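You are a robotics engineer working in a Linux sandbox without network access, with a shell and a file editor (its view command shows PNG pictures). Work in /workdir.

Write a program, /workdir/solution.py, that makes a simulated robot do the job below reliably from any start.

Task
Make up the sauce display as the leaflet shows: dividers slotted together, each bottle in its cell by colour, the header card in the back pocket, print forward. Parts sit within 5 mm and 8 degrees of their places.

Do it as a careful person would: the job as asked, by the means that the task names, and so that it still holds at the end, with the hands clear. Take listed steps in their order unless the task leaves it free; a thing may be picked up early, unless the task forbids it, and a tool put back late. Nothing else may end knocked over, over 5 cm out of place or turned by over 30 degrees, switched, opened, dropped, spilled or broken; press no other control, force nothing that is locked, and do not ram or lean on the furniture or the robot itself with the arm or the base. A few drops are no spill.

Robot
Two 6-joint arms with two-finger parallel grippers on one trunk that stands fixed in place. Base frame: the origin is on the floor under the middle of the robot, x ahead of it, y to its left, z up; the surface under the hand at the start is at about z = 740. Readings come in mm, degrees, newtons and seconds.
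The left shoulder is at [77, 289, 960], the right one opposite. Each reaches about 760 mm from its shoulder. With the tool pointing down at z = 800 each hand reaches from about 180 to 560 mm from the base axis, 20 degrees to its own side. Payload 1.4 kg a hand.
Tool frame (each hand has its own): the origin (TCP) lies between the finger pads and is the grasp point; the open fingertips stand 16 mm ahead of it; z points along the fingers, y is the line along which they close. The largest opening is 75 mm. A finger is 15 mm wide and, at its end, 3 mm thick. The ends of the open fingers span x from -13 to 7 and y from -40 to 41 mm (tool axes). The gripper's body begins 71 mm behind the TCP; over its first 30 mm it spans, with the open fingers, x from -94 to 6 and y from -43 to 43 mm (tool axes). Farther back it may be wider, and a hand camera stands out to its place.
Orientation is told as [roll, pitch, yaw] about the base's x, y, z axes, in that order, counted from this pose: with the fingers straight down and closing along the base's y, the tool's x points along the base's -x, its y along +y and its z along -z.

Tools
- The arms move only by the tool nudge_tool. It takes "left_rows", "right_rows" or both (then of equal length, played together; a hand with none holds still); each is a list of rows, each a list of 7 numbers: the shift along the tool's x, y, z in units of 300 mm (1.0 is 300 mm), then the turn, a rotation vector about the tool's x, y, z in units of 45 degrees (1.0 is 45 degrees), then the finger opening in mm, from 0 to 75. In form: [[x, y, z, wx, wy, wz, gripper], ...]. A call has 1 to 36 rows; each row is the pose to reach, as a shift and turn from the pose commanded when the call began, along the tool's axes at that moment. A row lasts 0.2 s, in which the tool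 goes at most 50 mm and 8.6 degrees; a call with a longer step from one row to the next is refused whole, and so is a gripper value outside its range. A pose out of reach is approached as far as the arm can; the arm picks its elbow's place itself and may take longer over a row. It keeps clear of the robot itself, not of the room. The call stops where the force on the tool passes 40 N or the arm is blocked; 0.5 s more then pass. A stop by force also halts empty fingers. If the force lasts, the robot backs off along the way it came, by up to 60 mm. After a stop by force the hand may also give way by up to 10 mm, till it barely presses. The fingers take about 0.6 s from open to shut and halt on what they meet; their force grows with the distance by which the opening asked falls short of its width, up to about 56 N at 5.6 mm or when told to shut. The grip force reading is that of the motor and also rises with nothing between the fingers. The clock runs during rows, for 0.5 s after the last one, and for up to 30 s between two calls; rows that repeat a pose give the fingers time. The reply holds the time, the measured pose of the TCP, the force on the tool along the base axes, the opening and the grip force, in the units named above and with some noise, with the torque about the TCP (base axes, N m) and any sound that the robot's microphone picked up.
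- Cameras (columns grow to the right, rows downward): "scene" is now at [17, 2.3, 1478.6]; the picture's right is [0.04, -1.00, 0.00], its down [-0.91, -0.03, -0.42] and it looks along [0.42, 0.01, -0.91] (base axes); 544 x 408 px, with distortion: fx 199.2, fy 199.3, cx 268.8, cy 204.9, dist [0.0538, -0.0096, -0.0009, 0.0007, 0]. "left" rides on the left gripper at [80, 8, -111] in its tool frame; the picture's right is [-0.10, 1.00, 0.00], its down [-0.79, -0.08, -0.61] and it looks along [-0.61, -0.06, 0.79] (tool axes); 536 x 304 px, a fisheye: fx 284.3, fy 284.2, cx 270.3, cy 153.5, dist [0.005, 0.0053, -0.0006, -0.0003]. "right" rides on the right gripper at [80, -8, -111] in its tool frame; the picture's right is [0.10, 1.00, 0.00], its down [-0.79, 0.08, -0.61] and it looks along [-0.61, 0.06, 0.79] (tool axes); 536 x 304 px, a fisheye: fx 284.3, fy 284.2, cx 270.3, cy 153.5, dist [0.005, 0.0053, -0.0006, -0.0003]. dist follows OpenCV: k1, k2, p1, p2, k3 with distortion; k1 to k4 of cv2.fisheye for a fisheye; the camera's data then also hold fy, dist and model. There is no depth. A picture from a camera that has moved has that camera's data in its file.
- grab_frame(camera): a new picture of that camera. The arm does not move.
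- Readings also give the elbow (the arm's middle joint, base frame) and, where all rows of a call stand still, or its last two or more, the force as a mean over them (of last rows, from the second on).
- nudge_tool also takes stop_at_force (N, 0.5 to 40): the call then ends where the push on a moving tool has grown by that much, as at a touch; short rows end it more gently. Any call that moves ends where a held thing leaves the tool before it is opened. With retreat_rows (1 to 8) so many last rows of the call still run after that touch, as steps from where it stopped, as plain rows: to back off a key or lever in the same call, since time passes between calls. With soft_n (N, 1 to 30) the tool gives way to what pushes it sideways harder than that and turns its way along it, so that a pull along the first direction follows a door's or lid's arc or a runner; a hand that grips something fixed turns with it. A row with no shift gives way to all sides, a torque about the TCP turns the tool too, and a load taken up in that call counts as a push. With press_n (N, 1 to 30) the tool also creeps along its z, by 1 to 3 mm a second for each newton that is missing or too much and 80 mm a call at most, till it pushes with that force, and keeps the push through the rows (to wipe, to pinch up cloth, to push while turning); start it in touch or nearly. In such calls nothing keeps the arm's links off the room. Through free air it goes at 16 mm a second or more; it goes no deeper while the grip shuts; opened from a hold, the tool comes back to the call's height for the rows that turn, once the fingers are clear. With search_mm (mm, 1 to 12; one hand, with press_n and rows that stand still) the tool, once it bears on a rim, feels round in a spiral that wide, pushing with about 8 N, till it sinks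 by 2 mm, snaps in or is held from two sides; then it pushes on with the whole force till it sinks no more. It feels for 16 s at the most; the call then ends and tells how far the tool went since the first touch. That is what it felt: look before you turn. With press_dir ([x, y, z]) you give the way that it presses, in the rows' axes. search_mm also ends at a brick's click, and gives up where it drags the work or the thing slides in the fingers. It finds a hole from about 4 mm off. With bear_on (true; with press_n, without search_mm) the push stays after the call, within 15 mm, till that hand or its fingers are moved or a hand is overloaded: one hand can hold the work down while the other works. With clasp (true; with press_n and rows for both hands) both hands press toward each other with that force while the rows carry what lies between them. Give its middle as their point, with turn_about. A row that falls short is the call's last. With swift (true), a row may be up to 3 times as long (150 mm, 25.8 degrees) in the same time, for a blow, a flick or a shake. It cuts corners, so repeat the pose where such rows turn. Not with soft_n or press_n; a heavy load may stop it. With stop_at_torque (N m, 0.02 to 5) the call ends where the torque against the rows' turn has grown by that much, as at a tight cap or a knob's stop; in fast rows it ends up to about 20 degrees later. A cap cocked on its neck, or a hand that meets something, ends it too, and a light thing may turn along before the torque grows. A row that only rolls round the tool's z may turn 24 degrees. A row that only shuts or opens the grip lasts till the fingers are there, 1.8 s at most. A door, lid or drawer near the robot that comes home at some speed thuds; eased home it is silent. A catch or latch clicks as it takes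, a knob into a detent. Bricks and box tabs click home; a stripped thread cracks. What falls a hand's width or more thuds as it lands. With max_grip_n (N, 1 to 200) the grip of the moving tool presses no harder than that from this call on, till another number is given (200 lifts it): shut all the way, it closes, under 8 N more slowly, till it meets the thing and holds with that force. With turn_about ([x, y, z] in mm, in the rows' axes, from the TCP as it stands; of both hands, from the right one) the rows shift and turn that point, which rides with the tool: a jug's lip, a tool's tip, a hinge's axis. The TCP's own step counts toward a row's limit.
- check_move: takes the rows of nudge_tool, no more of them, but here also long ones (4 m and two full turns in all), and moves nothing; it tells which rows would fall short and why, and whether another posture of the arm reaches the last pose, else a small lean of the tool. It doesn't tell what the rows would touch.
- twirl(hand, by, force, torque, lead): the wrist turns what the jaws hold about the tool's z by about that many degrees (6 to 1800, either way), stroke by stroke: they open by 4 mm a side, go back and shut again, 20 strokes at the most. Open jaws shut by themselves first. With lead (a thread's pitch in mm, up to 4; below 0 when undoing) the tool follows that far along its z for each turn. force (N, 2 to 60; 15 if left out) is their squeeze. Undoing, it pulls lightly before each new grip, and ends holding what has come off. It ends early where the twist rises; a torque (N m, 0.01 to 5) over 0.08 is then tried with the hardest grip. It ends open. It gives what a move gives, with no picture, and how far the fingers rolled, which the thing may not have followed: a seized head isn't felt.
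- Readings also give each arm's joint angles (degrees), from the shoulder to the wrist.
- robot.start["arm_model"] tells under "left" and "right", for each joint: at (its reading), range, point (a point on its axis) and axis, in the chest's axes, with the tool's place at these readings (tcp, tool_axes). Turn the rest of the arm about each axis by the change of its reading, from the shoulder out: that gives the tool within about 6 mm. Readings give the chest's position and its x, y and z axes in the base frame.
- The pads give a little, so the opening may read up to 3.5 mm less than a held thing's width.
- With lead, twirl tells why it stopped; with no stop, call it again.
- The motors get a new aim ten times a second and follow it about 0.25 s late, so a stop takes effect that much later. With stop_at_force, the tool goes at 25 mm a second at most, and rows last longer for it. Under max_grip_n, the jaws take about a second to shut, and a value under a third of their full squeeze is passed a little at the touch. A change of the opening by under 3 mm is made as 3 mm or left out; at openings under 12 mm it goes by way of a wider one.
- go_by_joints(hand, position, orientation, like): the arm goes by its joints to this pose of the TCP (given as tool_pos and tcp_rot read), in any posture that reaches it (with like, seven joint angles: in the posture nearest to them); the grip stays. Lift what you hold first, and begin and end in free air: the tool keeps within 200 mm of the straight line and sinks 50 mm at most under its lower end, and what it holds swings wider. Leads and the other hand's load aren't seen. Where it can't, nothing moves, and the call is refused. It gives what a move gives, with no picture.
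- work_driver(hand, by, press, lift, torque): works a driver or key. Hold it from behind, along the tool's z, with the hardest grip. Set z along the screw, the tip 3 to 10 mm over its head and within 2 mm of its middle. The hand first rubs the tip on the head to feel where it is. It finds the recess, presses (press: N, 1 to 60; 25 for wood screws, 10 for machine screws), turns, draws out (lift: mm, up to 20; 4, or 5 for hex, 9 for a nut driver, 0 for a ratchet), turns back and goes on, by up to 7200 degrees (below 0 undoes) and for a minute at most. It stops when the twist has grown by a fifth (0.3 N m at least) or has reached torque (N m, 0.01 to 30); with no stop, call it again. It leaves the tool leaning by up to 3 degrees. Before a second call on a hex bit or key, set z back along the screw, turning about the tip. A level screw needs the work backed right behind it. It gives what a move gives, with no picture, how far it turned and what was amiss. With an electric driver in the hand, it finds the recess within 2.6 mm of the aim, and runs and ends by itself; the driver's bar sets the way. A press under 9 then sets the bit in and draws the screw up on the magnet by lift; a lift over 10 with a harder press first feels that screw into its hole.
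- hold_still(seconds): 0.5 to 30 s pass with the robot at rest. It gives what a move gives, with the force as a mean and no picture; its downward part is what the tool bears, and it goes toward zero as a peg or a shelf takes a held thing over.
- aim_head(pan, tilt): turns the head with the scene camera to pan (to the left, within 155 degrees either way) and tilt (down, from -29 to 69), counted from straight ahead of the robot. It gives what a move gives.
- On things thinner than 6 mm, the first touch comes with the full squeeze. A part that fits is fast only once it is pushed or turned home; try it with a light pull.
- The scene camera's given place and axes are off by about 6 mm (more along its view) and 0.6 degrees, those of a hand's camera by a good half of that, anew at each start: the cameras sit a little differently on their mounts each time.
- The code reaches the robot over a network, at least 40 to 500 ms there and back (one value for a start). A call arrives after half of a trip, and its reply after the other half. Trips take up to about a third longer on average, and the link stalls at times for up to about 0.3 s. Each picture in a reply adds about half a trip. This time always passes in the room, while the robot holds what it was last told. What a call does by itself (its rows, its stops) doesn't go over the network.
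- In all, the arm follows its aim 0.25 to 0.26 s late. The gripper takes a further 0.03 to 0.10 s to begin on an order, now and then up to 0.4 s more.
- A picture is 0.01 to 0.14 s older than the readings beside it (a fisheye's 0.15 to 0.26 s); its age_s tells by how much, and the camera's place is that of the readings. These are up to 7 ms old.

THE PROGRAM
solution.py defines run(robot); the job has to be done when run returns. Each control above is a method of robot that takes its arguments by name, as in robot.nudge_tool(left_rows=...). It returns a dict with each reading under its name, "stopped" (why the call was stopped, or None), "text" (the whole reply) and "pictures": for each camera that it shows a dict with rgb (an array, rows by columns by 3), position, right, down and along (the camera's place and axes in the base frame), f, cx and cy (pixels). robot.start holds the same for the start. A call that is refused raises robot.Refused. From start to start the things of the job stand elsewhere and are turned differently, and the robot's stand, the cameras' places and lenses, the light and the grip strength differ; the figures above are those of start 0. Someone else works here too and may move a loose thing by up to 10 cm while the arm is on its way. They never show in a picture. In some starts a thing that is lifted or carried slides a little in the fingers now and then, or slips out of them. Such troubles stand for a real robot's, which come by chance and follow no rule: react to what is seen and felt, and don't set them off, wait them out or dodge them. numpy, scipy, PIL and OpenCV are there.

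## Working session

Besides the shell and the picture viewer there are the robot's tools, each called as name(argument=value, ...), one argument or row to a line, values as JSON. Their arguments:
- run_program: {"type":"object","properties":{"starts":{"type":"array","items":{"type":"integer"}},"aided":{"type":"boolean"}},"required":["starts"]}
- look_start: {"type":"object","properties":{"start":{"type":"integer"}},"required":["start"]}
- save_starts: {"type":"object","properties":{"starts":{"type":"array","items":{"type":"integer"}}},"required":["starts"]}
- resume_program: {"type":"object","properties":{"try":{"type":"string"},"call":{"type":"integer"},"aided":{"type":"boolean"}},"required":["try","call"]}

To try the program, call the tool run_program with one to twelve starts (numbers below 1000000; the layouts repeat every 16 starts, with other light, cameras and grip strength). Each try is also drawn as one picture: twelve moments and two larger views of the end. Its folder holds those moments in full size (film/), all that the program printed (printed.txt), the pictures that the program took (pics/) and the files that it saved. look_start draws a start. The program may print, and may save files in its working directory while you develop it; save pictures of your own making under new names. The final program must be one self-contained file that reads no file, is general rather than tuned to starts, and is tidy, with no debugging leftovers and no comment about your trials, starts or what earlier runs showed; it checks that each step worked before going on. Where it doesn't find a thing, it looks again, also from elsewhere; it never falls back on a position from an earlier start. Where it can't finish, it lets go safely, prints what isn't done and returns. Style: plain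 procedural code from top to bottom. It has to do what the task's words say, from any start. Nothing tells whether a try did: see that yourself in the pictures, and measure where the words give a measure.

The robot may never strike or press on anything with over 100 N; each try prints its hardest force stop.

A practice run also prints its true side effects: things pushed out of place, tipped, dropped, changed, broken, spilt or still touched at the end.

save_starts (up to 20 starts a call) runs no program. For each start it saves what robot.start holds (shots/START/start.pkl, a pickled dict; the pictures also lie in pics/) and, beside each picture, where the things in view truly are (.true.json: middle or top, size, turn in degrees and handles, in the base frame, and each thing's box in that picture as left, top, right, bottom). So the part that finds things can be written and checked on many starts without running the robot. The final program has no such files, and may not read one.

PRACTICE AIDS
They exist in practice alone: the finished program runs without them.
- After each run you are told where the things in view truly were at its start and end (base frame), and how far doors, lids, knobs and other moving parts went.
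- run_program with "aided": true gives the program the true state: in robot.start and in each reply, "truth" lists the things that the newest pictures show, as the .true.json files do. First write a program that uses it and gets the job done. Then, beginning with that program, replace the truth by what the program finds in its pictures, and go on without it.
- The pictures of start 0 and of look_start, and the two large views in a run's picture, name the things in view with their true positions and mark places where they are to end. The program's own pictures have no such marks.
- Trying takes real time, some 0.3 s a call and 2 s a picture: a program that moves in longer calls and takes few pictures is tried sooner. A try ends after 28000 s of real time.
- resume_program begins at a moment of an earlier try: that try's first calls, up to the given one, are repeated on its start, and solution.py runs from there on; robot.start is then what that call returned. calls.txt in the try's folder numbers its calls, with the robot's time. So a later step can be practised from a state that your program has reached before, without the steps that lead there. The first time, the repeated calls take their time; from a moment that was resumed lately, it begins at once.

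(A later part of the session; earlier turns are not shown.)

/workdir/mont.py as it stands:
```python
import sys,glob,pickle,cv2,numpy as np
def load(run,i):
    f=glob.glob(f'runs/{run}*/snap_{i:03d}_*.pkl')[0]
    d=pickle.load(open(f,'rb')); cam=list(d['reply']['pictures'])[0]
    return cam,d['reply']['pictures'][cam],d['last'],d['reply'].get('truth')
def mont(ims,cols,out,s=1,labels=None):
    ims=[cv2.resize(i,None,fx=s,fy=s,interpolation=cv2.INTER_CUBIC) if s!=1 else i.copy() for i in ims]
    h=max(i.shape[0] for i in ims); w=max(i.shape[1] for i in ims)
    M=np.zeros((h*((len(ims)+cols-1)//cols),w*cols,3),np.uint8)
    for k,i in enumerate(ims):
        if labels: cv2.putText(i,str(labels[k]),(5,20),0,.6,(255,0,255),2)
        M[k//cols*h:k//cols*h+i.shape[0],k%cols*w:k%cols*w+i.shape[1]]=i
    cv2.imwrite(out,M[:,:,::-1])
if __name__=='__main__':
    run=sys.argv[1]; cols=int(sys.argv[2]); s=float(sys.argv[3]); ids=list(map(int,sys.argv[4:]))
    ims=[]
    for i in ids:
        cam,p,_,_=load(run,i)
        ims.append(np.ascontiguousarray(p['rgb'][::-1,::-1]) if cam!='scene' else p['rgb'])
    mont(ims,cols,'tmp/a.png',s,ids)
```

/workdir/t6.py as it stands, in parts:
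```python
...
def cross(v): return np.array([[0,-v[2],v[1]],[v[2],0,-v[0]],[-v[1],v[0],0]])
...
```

View /workdir/tmp/a.png

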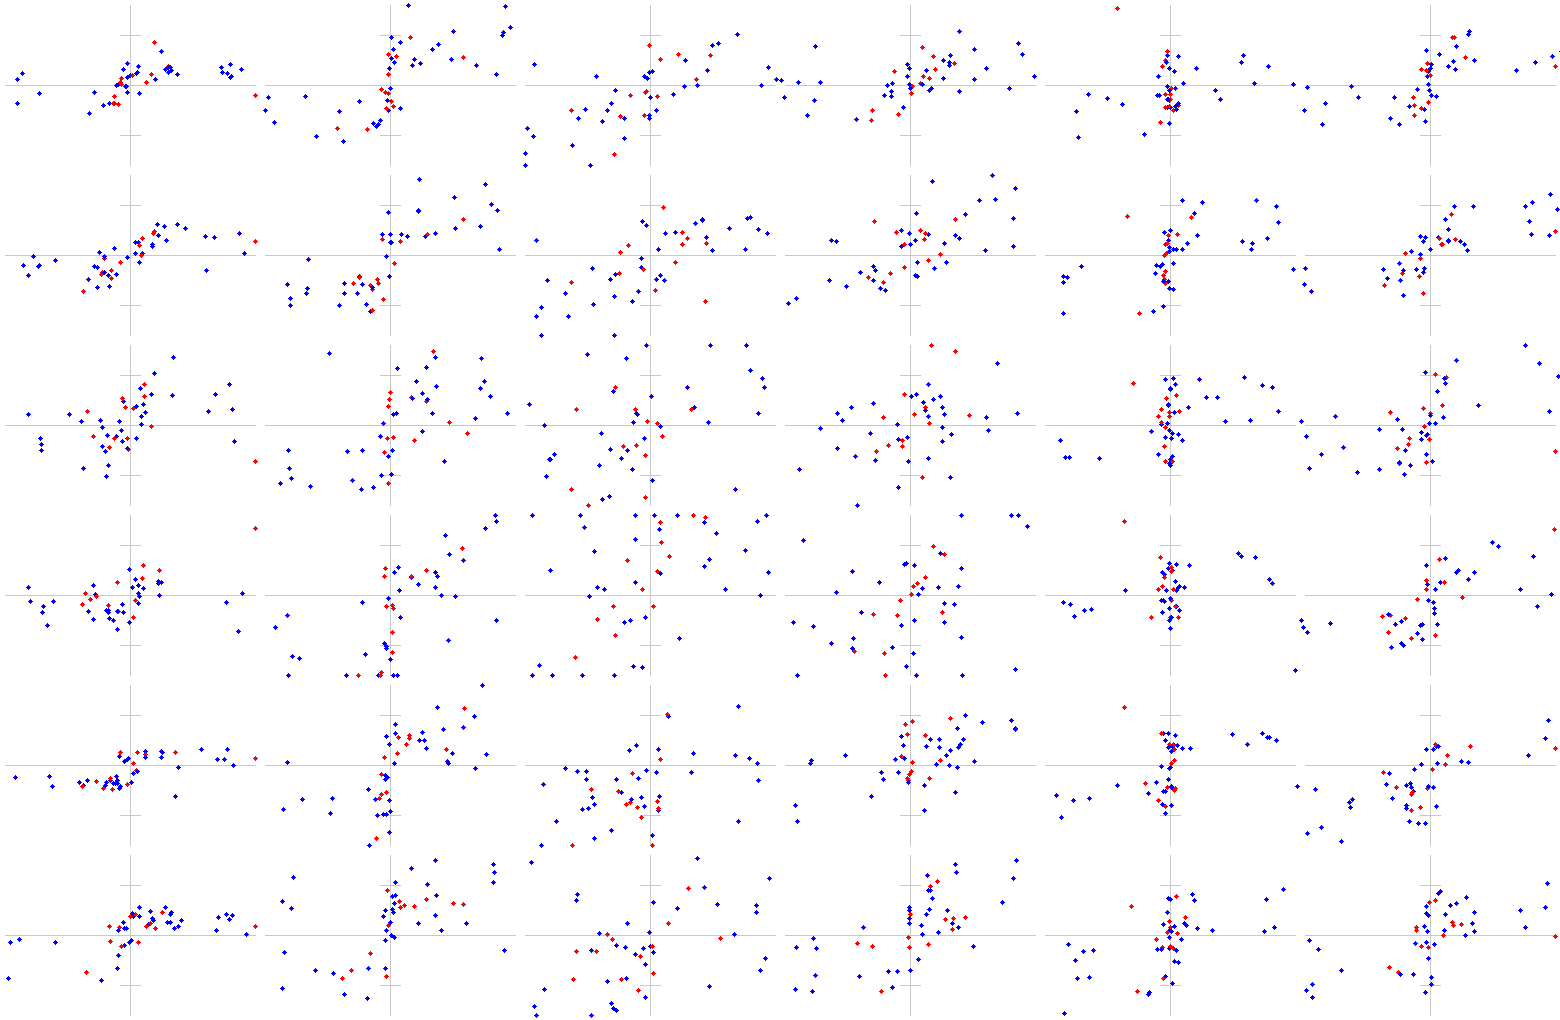

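```bash
cd /workdir
mkdir -p src; cat > src/a_base.py <<'E'
"""Make up the sauce display: dividers, two rows of bottles, header card.

All poses are 4x4 matrices in the bench frame: its origin is on the bench top under
the middle of the tray, x points to the tray's back, y to its left, z up (mm, degrees).
The pictures are matched against a model of the work station. That tells where the
hands truly are and how a part sits in the fingers.
"""
from types import SimpleNamespace

import cv2
import numpy as np
from scipy.ndimage import gaussian_filter1d, maximum_filter
from scipy.spatial.transform import Rotation

SIDE = {"left": 1, "right": -1}
OTHER = {"left": "right", "right": "left"}
BENCH_Z = 740.0
PITCH = 47.5                    # from cell to cell
FLOOR, RIM, POCKET_RIM = 9.0, 57.5, 69.5
POCKET_X = 51.2
STAND_FLOOR = 6.0
DIVIDER_H, CARD_H, BOTTLE_H = 68.0, 185.0, 112.0
LEAFLET_ROW = ("red", "green", "yellow", "green", "red")


class Trouble(Exception):
    """A step did not work out."""


# ---------------------------------------------------------------- poses

def shift(x=0.0, y=0.0, z=0.0):
    pose = np.eye(4)
    pose[:3, 3] = x, y, z
    return pose


def turn(axes, *angles):
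    pose = np.eye(4)
    pose[:3, :3] = Rotation.from_euler(axes, angles if len(axes) > 1 else angles[0], degrees=True).as_matrix()
    return pose


DOWN = np.diag([-1.0, 1.0, -1.0, 1.0])
inv = np.linalg.inv
norm = np.linalg.norm


def pointing(azimuth, tilt):
    """Fingers closing level, leaning from straight down by tilt towards the azimuth."""
    return turn("ZY", azimuth, -tilt) @ DOWN


def apply(pose, points):
    return np.asarray(points, float) @ pose[:3, :3].T + pose[:3, 3]


def displaced(pose, step):
    """The pose shifted by step[:3] and turned about its own origin by step[3:], in outer axes."""
    out = pose.copy()
    out[:3, :3] = Rotation.from_rotvec(step[3:], degrees=True).as_matrix() @ pose[:3, :3]
    out[:3, 3] += step[:3]
    return out


def difference(start, end):
    """The step that displaces start to end."""
    spin = Rotation.from_matrix(end[:3, :3] @ start[:3, :3].T).as_rotvec(degrees=True)
    return np.r_[end[:3, 3] - start[:3, 3], spin]


def lever(arm):
    """Carries a small step over to a point that lies at arm from the step's origin."""
    out = np.eye(6)
    out[:3, 3:] = np.radians(np.cross(np.eye(3), arm)).T
    return out


def spread(sigmas, pose=np.eye(4)):
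    """Covariance of a step, from its standard deviations along the axes of a pose."""
    axes = np.kron(np.eye(2), pose[:3, :3])
    return axes @ np.diag(np.square(sigmas)) @ axes.T


E
cat > src/b_model.py <<'E'
# ---------------------------------------------------------------- shapes of things

PAINTS = {                      # colour of a face that looks up, and of one that looks sideways
    "bench": ((20, 75, 135), (20, 75, 135)),
    "board": ((205, 150, 80), (135, 88, 38)),
    "tray floor": ((185, 135, 68), (135, 88, 38)),
    "wood": ((165, 128, 58), (112, 86, 38)),
    "steel": ((66, 72, 70), (36, 42, 46)),
    "finger": ((38, 38, 36), (38, 38, 36)),
    "red": ((205, 45, 38), (130, 14, 14)),
    "green": ((95, 150, 38), (42, 88, 16)),
    "yellow": ((230, 175, 40), (165, 110, 12)),
    "unknown": ((np.nan,) * 3, (np.nan,) * 3),
}
PRINT = (115, 15, 22)


def loft(low, high, paint, printed=(), gap=5.0):
    """A convex solid between two rings of corners, with sample points along its edges."""
    low, high = np.array(low, float), np.array(high, float)
    low2, high2 = np.roll(low, -1, 0), np.roll(high, -1, 0)
    middle = (low + high).mean(0) / 2
    lids = [np.cross(ring[1] - ring[0], ring[2] - ring[0]) for ring in (low, high)]
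    normals = np.vstack([np.cross(high2 - low, high - low2), lids])
    spots = np.vstack([(low + low2 + high + high2) / 4, low[0], high[0]])
    normals *= (np.sign(((spots - middle) * normals).sum(1)) / norm(normals, axis=1))[:, None]
    top, side = np.array(PAINTS[paint], float)
    colours = side + (top - side) * normals[:, 2:].clip(0, 1)
    colours[list(printed)] = PRINT
    starts, runs = np.vstack([low, high, low]), np.vstack([low2 - low, high2 - high, high - low])
    lengths = norm(runs, axis=1)
    counts = (lengths / gap + 0.7).astype(int) * (paint not in ("bench", "unknown"))
    edge = np.repeat(np.arange(len(counts)), counts)
    along = (np.arange(len(edge)) - (np.cumsum(counts) - counts)[edge] + 0.5) / counts[edge]
    return dict(normals=normals, offsets=(spots * normals).sum(1), colours=colours, middle=middle,
                radius=norm(np.vstack([low, high]) - middle, axis=1).max(),
                points=starts[edge] + runs[edge] * along[:, None], tangents=runs[edge] / lengths[edge, None])


def oblong(xs, ys, z):
    (x0, x1), (y0, y1) = sorted(xs), sorted(ys)
    return [(x0, y0, z), (x0, y1, z), (x1, y1, z), (x1, y0, z)]


def block(xs, ys, zs, paint, printed=()):
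    """Its faces are numbered: 0 front, 1 left, 2 back, 3 right."""
    return loft(oblong(xs, ys, zs[0]), oblong(xs, ys, zs[1]), paint, printed)


def turned(profile, paint, corners=28):
    """A round thing, from its (radius, height) profile."""
    angles = np.arange(corners) * 2 * np.pi / corners
    rings = [np.c_[r * np.cos(angles), r * np.sin(angles), np.full(corners, z)] for r, z in profile]
    return [loft(a, b, paint, gap=3.0) for a, b in zip(rings, rings[1:]) if b[0, 2] > a[0, 2]]


def placed(solids, pose):
    axes, out = pose[:3, :3], []
    for solid in solids:
        normals = solid["normals"] @ axes.T
        out.append(dict(solid, normals=normals, offsets=solid["offsets"] + normals @ pose[:3, 3],
                        middle=apply(pose, solid["middle"]), points=apply(pose, solid["points"]),
                        tangents=solid["tangents"] @ axes.T))
    return out


def stand(half_length, height, foot):
    """A wooden stand that holds a board along its y."""
    rails = [block((s * 2.3, s * 12), (-half_length, half_length), (6, height), "wood") for s in (-1, 1)]
    return rails + [block((-14, 14), (-foot, foot), (0, 5.8), "wood")]


def slotted(half_length, slots, from_top):
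    """A divider along its y, standing on z = 0."""
    heights = (33.0, 62.5, DIVIDER_H) if from_top else (35.0, 5.5, 0.0)
    solid_part = (0, heights[0]) if from_top else (heights[0], DIVIDER_H)
    out = [block((-1.5, 1.5), (-half_length, half_length), solid_part, "board")]
    for a, b in zip([None] + slots, slots + [None]):
        rings = [oblong((-1.5, 1.5), (-half_length if a is None else a + w, half_length if b is None else b - w), z)
                 for w, z in zip((2.2, 2.2, 5.2), heights)]
        out += [loft(rings[0], rings[1], "board"), loft(rings[1], rings[2], "board")]
    return out


SLOTS = [PITCH * k for k in (-1.5, -0.5, 0.5, 1.5)]
LONG_STAND, CARD_STAND = shift(-130, 0, STAND_FLOOR), shift(125, 0, STAND_FLOOR)
SHORT_STANDS = [shift(95, y, STAND_FLOOR) @ turn("z", 90) for y in (-250, -195, 195, 250)]
BENCH = [block((-185, 440), (-520, 520), (-30, 0), "bench")]
STATION = [block((-49, -46), (-117.2, 117.2), (6, RIM), "board", [0]),
           block((46, 49), (-117.2, 117.2), (6, RIM), "board"),
           block((53.5, 56.5), (-117.2, 117.2), (6, POCKET_RIM), "board"),
           block((-49, 56), (117.2, 120.2), (6, RIM), "board", [0, 1]),
           block((-49, 56), (-120.2, -117.2), (6, RIM), "board", [0, 3]),
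           block((-46, 46), (-117.2, 117.2), (6, FLOOR + 0.4), "tray floor"),
           block((-57.5, 64.7), (-142.7, 142.7), (0, 6), "steel"),
           block((-57.5, 64.7), (120.2, 128.3), (6, 20.3), "steel"),
           block((-57.5, 64.7), (-128.3, -120.2), (6, 20.3), "steel")]
STATION += placed(stand(80, 21.2, 94), shift(-130)) + placed(stand(90, 54.3, 104), shift(125))
for place in SHORT_STANDS:
    STATION += placed(stand(35, 21.2, 49), shift(z=-STAND_FLOOR) @ place)

BOTTLE_PROFILE = [(20.3, 0), (20.3, 72), (11, 88), (11, 94), (13, 94), (13, BOTTLE_H)]
SHAPES = {"long divider": slotted(116, SLOTS, True), "short divider": slotted(45, [0.0], False),
          "header card": [block((-1.5, 1.5), (-115.5, 115.5), (0, CARD_H), "board", [0])]}
SHAPES.update({colour: turned(BOTTLE_PROFILE, colour) for colour in LEAFLET_ROW})

# One finger, level by level: z, x towards the camera, x away from it, inner y, outer y.
FINGER = [(16, 7, -8, 0, 2.5), (0, 7, -18, 0, 6), (-25, 7, -42, 0.8, 14), (-45, 7, -70, 1.5, 23), (-60, 7, -75, 2, 23)]


def fingers(opening, paint="finger", margin=0.0):
    out = []
    for s in (-1, 1):
        rings = [oblong((near + margin, far - margin), (s * (opening / 2 + a - margin), s * (opening / 2 + b + margin)), z + margin)
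                 for z, near, far, a, b in FINGER]
        out += [loft(a, b, paint, gap=2.0) for a, b in zip(rings, rings[1:])]
    return out


E
cat > src/c_vision.py <<'E'
# ---------------------------------------------------------------- matching pictures with the model

def distort(picture, x, y):
    k1, k2, p1, p2, k3 = picture["dist"]
    r2 = x * x + y * y
    gain = 1 + r2 * (k1 + r2 * (k2 + r2 * k3))
    return x * gain + 2 * p1 * x * y + p2 * (r2 + 2 * x * x), y * gain + p1 * (r2 + 2 * y * y) + 2 * p2 * x * y


def fisheye_gain(picture, angle):
    return 1 + sum(k * angle ** (2 * i + 2) for i, k in enumerate(picture["dist"]))


def project(picture, camera, points):
    """Pixels of bench points; far outside the picture for those that the lens can't see."""
    x, y, z = np.moveaxis((points - camera[:3, 3]) @ camera[:3, :3], -1, 0)
    radius = np.hypot(x, y) + 1e-9
    angle = np.arctan2(radius, z)
    if picture["model"] == "fisheye":
        scale = angle * fisheye_gain(picture, angle) / radius
        x, y = x * scale, y * scale
    else:
        x, y = distort(picture, x / np.maximum(z, 1), y / np.maximum(z, 1))
    pixels = np.stack([picture["f"] * x + picture["cx"], picture["fy"] * y + picture["cy"]], -1)
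    return np.where(angle[..., None] < 1.1, pixels, -1000.0)


def rays(picture, camera, pixels):
    u, v = (pixels[..., 0] - picture["cx"]) / picture["f"], (pixels[..., 1] - picture["cy"]) / picture["fy"]
    if picture["model"] == "fisheye":
        angle = radius = np.hypot(u, v) + 1e-9
        for _ in range(3):
            angle = radius / fisheye_gain(picture, angle)
        ways = np.stack([u * np.sin(angle) / radius, v * np.sin(angle) / radius, np.cos(angle)], -1)
    else:
        x, y = u, v
        for _ in range(6):
            xd, yd = distort(picture, x, y)
            x, y = x + u - xd, y + v - yd
        ways = np.stack([x, y, np.ones_like(x)], -1)
    return (ways / norm(ways, axis=-1, keepdims=True)) @ camera[:3, :3].T


def in_picture(picture, pixels, border=3):
    height, width = picture["rgb"].shape[:2]
    return ((pixels > border) & (pixels < np.array([width, height]) - 1 - border)).all(-1)


def cast(solids, eye, ways):
    """Distance to, and colour of, the first solid along each ray."""
    shape, ways = ways.shape[:-1], ways.reshape(-1, 3)
    depth, colour = np.full(len(ways), 1e4), np.full((len(ways), 3), np.nan)
    for solid in solids:
        to = solid["middle"] - eye
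        room = to @ to - solid["radius"] ** 2
        near = np.flatnonzero(ways @ to > np.sqrt(room)) if room > 0 else np.arange(len(ways))
        if not len(near):
            continue
        slope = solid["normals"] @ ways[near].T + 1e-12
        reach = (solid["offsets"] - solid["normals"] @ eye)[:, None] / slope
        entries = np.where(slope < 0, reach, -1e9)
        entry = entries.max(0)
        hit = (entry > 0) & (entry < np.where(slope > 0, reach, 1e9).min(0)) & (entry < depth[near])
        depth[near[hit]] = entry[hit]
        colour[near[hit]] = solid["colours"][entries[:, hit].argmax(0)]
    return depth.reshape(shape), colour.reshape(*shape, 3)


def in_sight(solids, camera, points, slack=1.0):
    ways = points - camera[:3, 3]
    distance = norm(ways, axis=-1)
    return cast(solids, camera[:3, 3], ways / distance[..., None])[0] > distance - slack


def pixel_flow(picture, camera, points, pivot):
    """How the pixels of points move with each part of a small step about the pivot."""
    moves = [np.broadcast_to(e, points.shape) for e in np.eye(3)] + [np.radians(np.cross(e, points - pivot)) for e in np.eye(3)]
    pixels = project(picture, camera, points)
    return np.stack([(project(picture, camera, points + 0.01 * m) - pixels) * 100 for m in moves], -1).clip(-200, 200)


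def hues(rgb):
    """How blue, how red and how warm each pixel is, from 0 to 1."""
    r, g, b = np.moveaxis(rgb.astype(np.float32), -1, 0)
    return np.stack([((b - r) / (b + r + 25) - 0.15) * 5, ((r - g) / (r + g + 15) - 0.35) * 6,
                     ((r - b) / (r + b + 25) - 0.15) * 5], -1).clip(0, 1)


def fit_areas(picture, camera, others, body, pose, cover, blurs=(6, 6, 4, 4, 2.5, 2.5, 1.5, 1.5), cell=4):
    """Rough fit: the step of the body that lays its blurred colour areas over the picture's."""
    height, width = (n // cell for n in picture["rgb"].shape[:2])
    seen = cv2.resize(hues(picture["rgb"]), (width, height), interpolation=cv2.INTER_AREA)
    ways = rays(picture, camera, np.dstack(np.meshgrid(np.arange(width), np.arange(height))) * cell + (cell - 1) / 2)
    behind, backdrop = cast(others, camera[:3, 3], ways)
    step, prior = np.zeros(6), inv(cover)
    for blur in blurs:
        now = displaced(pose, step)
        depth, colour = cast(placed(body, now), camera[:3, 3], ways)
        mine = depth < behind
        colour = np.where(mine[..., None], colour, backdrop)
        known = np.isfinite(colour[..., 0]).astype(np.float32)
        weight = cv2.GaussianBlur(known, (0, 0), blur)[..., None] + 1e-3
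        model, real = (cv2.GaussianBlur(a * known[..., None], (0, 0), blur) / weight for a in (hues(np.nan_to_num(colour)), seen))
        slope = np.stack(np.gradient((model + real) / 2, cell, axis=(1, 0)), -1)
        use = mine & (known > 0) & (np.abs(slope).sum((2, 3)) > 0.002)
        flow = pixel_flow(picture, camera, camera[:3, 3] + ways[use] * depth[use, None], now[:3, 3])
        jacobian, miss = (slope[use] @ flow).reshape(-1, 6), (model - real)[use].ravel()
        weighted = jacobian.T / (1 + (miss / 0.5) ** 2) / (0.4 * blur) ** 2
        step += np.linalg.solve(weighted @ jacobian + prior, weighted @ miss - prior @ step)
    return step


def match_edges(picture, camera, solids, points, tangents, reach):
    """For each edge point in sight: its index, its normal in the picture, and the likeness of the
    model's colour profile to the picture's at half-pixel steps along that normal."""
    pixels = project(picture, camera, points)
    index = np.flatnonzero(in_picture(picture, pixels))
    index = index[in_sight(solids, camera, points[index], 0.7)]
    along = project(picture, camera, points[index] + 0.1 * tangents[index]) - pixels[index]
    along /= norm(along, axis=1, keepdims=True) + 1e-12
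    across = along[:, ::-1] * (-1, 1)

    def profile(offsets):
        return cast(solids, camera[:3, 3], rays(picture, camera, pixels[index, None] + across[:, None] * offsets[:, None]))[1]

    keep = np.abs(np.diff(profile(np.array([-0.12, 0.12])), axis=1)).sum((1, 2)) > 30
    index, along, across = index[keep], along[keep], across[keep]
    model = profile(np.arange(-4.75, 5, 0.5))
    keep = np.isfinite(model).all((1, 2))
    index, along, across = index[keep], along[keep], across[keep]
    if not len(index):
        return index, across, np.zeros((0, 4 * reach + 1))
    model = np.diff(gaussian_filter1d(model[keep], 1.5, axis=1, mode="nearest"), axis=1)[:, 2:-2]
    offsets = np.arange(-3.75 - reach, 4 + reach, 0.5)
    line = pixels[index, None] + across[:, None] * offsets[:, None]
    image = picture["rgb"].astype(np.float32)
    real = sum(cv2.remap(image, (line + a * along[:, None]).astype(np.float32), None, cv2.INTER_LINEAR,
                         borderMode=cv2.BORDER_REPLICATE) for a in (-1.5, 0, 1.5)) / 3
    real = np.lib.stride_tricks.sliding_window_view(np.diff(real, axis=1), model.shape[1], axis=1)
    likeness = np.einsum("ntc,nsct->ns", model, real)
    return index, across, likeness / np.sqrt((model ** 2).sum((1, 2))[:, None] * ((real ** 2).sum((2, 3)) + 60))


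def best_offsets(likeness, reach):
    """Offset in pixels and height of each line's best match, near ones first."""
    offsets = np.arange(-reach, reach + 0.1, 0.5)
    best = (likeness - 0.15 * (offsets / reach) ** 2).argmax(1).clip(1, len(offsets) - 2)
    a, b, c = (likeness[np.arange(len(best)), best + k] for k in (-1, 0, 1))
    return offsets[best] + ((a - c) / (2 * np.minimum(a - 2 * b + c, -1e-6))).clip(-1, 1) / 2, b


def fit_edges(picture, camera, others, body, pose, cover, step=np.zeros(6), reaches=(6, 3, 2)):
    """Fine fit: the body's pose, the information that the picture holds about it, how many
    edge points should be in sight, and the share of them that were found."""
    prior = inv(cover)
    for reach in reaches:
        now = displaced(pose, step)
        solids = placed(body, now)
        points, tangents = (np.vstack([s[key] for s in solids]) for key in ("points", "tangents"))
        index, across, likeness = match_edges(picture, camera, others + solids, points, tangents, reach)
        offsets, height = best_offsets(likeness, reach)
        jacobian = np.einsum("na,nab->nb", across, pixel_flow(picture, camera, points[index], now[:3, 3]))
        more = np.zeros(6)
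        for scale in np.geomspace(reach / 1.5, max(0.6, reach / 6), 6):
            weight = ((height - 0.5) * 3).clip(0, 1) / (1 + ((offsets - jacobian @ more) / scale) ** 2) ** 2
            weighted = jacobian.T * weight / (1.5 * scale) ** 2
            more = np.linalg.solve(weighted @ jacobian + prior, weighted @ offsets - prior @ step)
        step = step + more
    found = (height > 0.6) & (np.abs(offsets - jacobian @ more) < 1)
    return SimpleNamespace(pose=displaced(pose, step), step=step, info=weighted @ jacobian,
                           count=len(index), share=found.sum() / max(len(index), 1))


def given_camera(picture):
    """The camera's pose in the base frame, as the robot reads it."""
    pose = shift(*picture["position"])
    pose[:3, :3] = Rotation.from_matrix(np.array([picture["right"], picture["down"], picture["along"]]).T).as_matrix()
    return pose


E
cat > dev.py <<'E'
import os; os.environ.setdefault('OMP_NUM_THREADS','1'); os.environ.setdefault('OPENBLAS_NUM_THREADS','1')
import glob,pickle,time,sys
for f in sorted(glob.glob('/workdir/src/[a-y]_*.py')): exec(compile(open(f).read(),f,'exec'))
from mont import mont,load
np.set_printoptions(precision=2,suppress=True,linewidth=170)
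def overlay(p,camera,solids,s=3,box=None,show=None,flip=True):
    im=cv2.resize(p['rgb'],None,fx=s,fy=s,interpolation=cv2.INTER_CUBIC)
    sh=solids if show is None else show
    if sh:
        X=np.vstack([x['points'] for x in sh]); T=np.vstack([x['tangents'] for x in sh])
        i=match_edges(p,camera,solids,X,T,2)[0]
        for u,v in (project(p,camera,X[i])+.5)*s-.5: cv2.circle(im,(int(round(u)),int(round(v))),1,(255,0,255),-1)
    if box is not None: im=im[int(max(0,box[1])*s):int(box[3]*s),int(max(0,box[0])*s):int(box[2]*s)]
    return np.ascontiguousarray(im[::-1,::-1] if p['model']=='fisheye' and flip else im)
def true_parts(tr,org):
    out=[]
    for t in tr:
        n=t['name']; k=n.split()[0] if 'bottle' in n else n
        c=np.array(t['centre'])-org; c[2]=t['foot_top_z'][0]-740
        if n=='header card': c[2]=6
        out.append((k,shift(*c)@turn('z',90 if n=='short divider' else 0)))
    return out
E
cat > t8.py <<'E'
from dev import *
# bottle profile + fingers BA
data=[]
for s in (12,2,13):
    D=pickle.load(open(f'runs/006_start{s}/log.pkl','rb')); E=pickle.load(open(f'tmp/err{s}.pkl','rb'))[0]
    tr={tuple(t['centre']):t for e in D['log'] for t in e['r']['truth']}.values()
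    x0,y0,_=[t for t in tr if t['name']=='long divider'][0]['centre']; org=np.array([x0+130,y0,740]); parts=true_parts(tr,org)
    for k,(e,o) in enumerate(zip(D['log'],E)):
        if e['pic'] and k%4==0:
            cam=shift(*-org)@displaced(given_camera(e['pic']),o['d']); data.append((s,e['h'],e['pic'],cam,parts,e['r']))
pickle.dump(data,open('tmp/located.pkl','wb'))
ims=[]
for s,h,p,cam,parts,r in data[::3]:
    for k,T in parts:
        if k in LEAFLET_ROW:
            uv=project(p,cam,apply(T,[0,0,60])); d=norm(T[:3,3]-cam[:3,3])
            if in_picture(p,uv,60) and uv[1]<150 and d<380 and len(ims)<8:
                S=BENCH+STATION+placed(SHAPES[k],T); ims.append(overlay(p,cam,S,4,(uv[0]-50,uv[1]-60,uv[0]+50,uv[1]+60),placed(SHAPES[k],T)))
mont(ims,4,'tmp/a.png')
E
python3 t8.py
```

```text
(no output)
```

View /workdir/tmp/a.png

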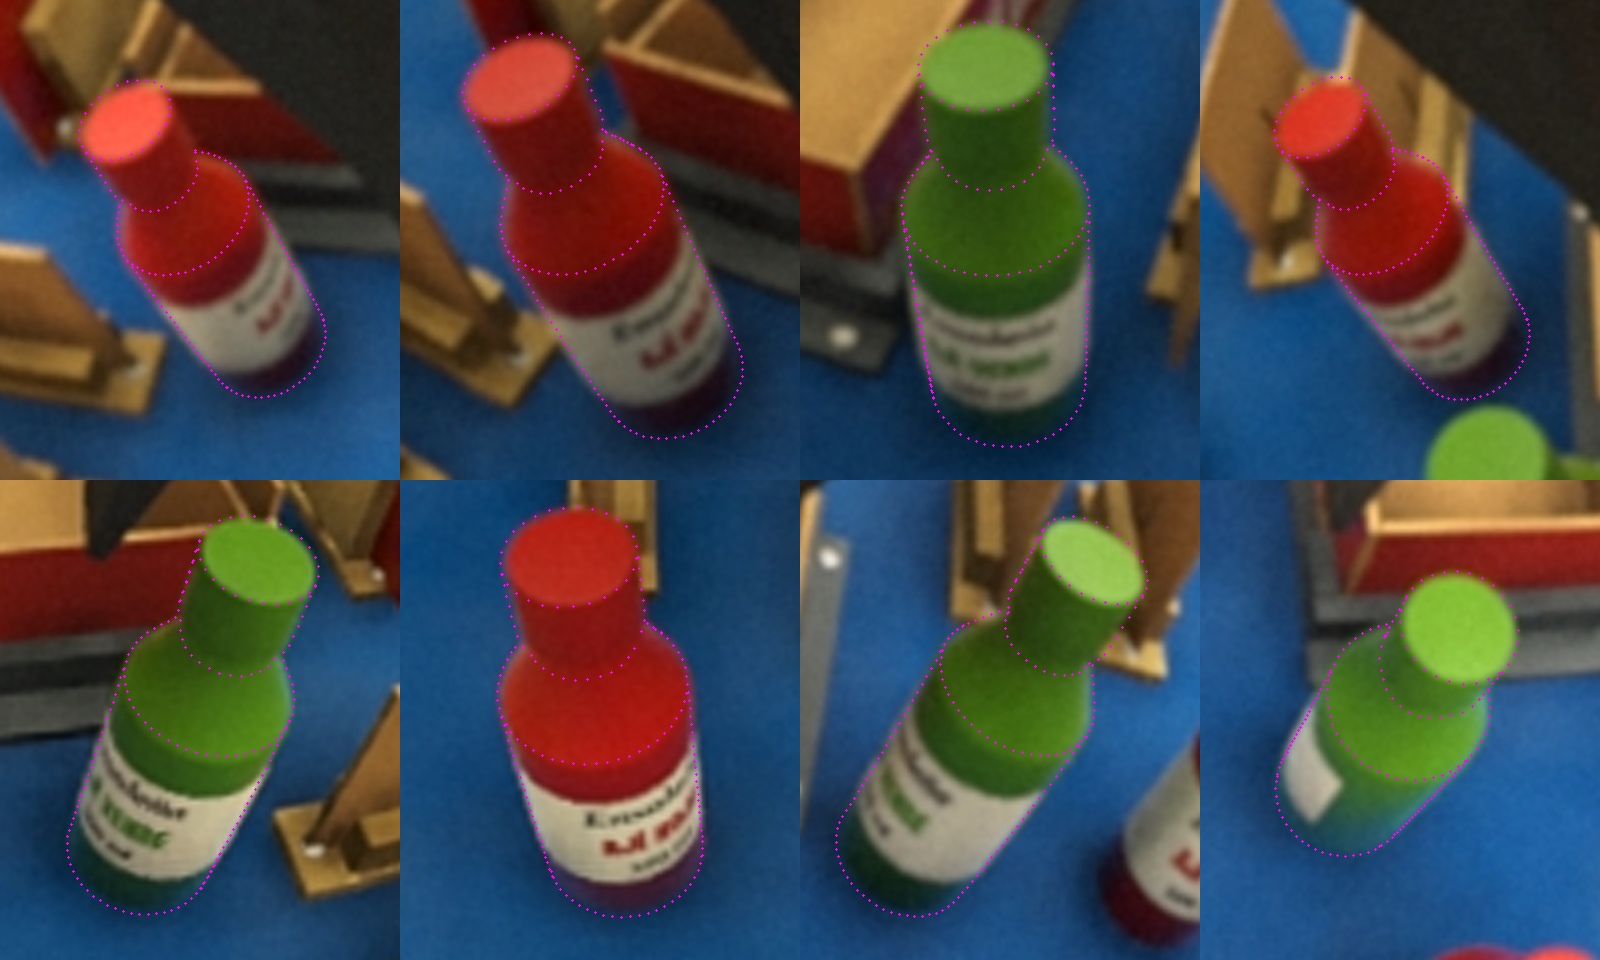

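```bash
cd /workdir && ls && wc -l src/*.py dev.py kin.py lib0.py
```

```text
ba.py
dev.py
geo0.py
kin.py
lib0.py
model0.py
mont.py
pics
reach1.py
runs
shots
solution.py
src
start0
t1.py
t2.py
t3.py
t4.py
t5.py
t6.py
t7.py
t8.py
tmp
up.py
vis0.py
   84 src/a_base.py
  119 src/b_model.py
  180 src/c_vision.py
   22 dev.py
   44 kin.py
   42 lib0.py
  491 total
```

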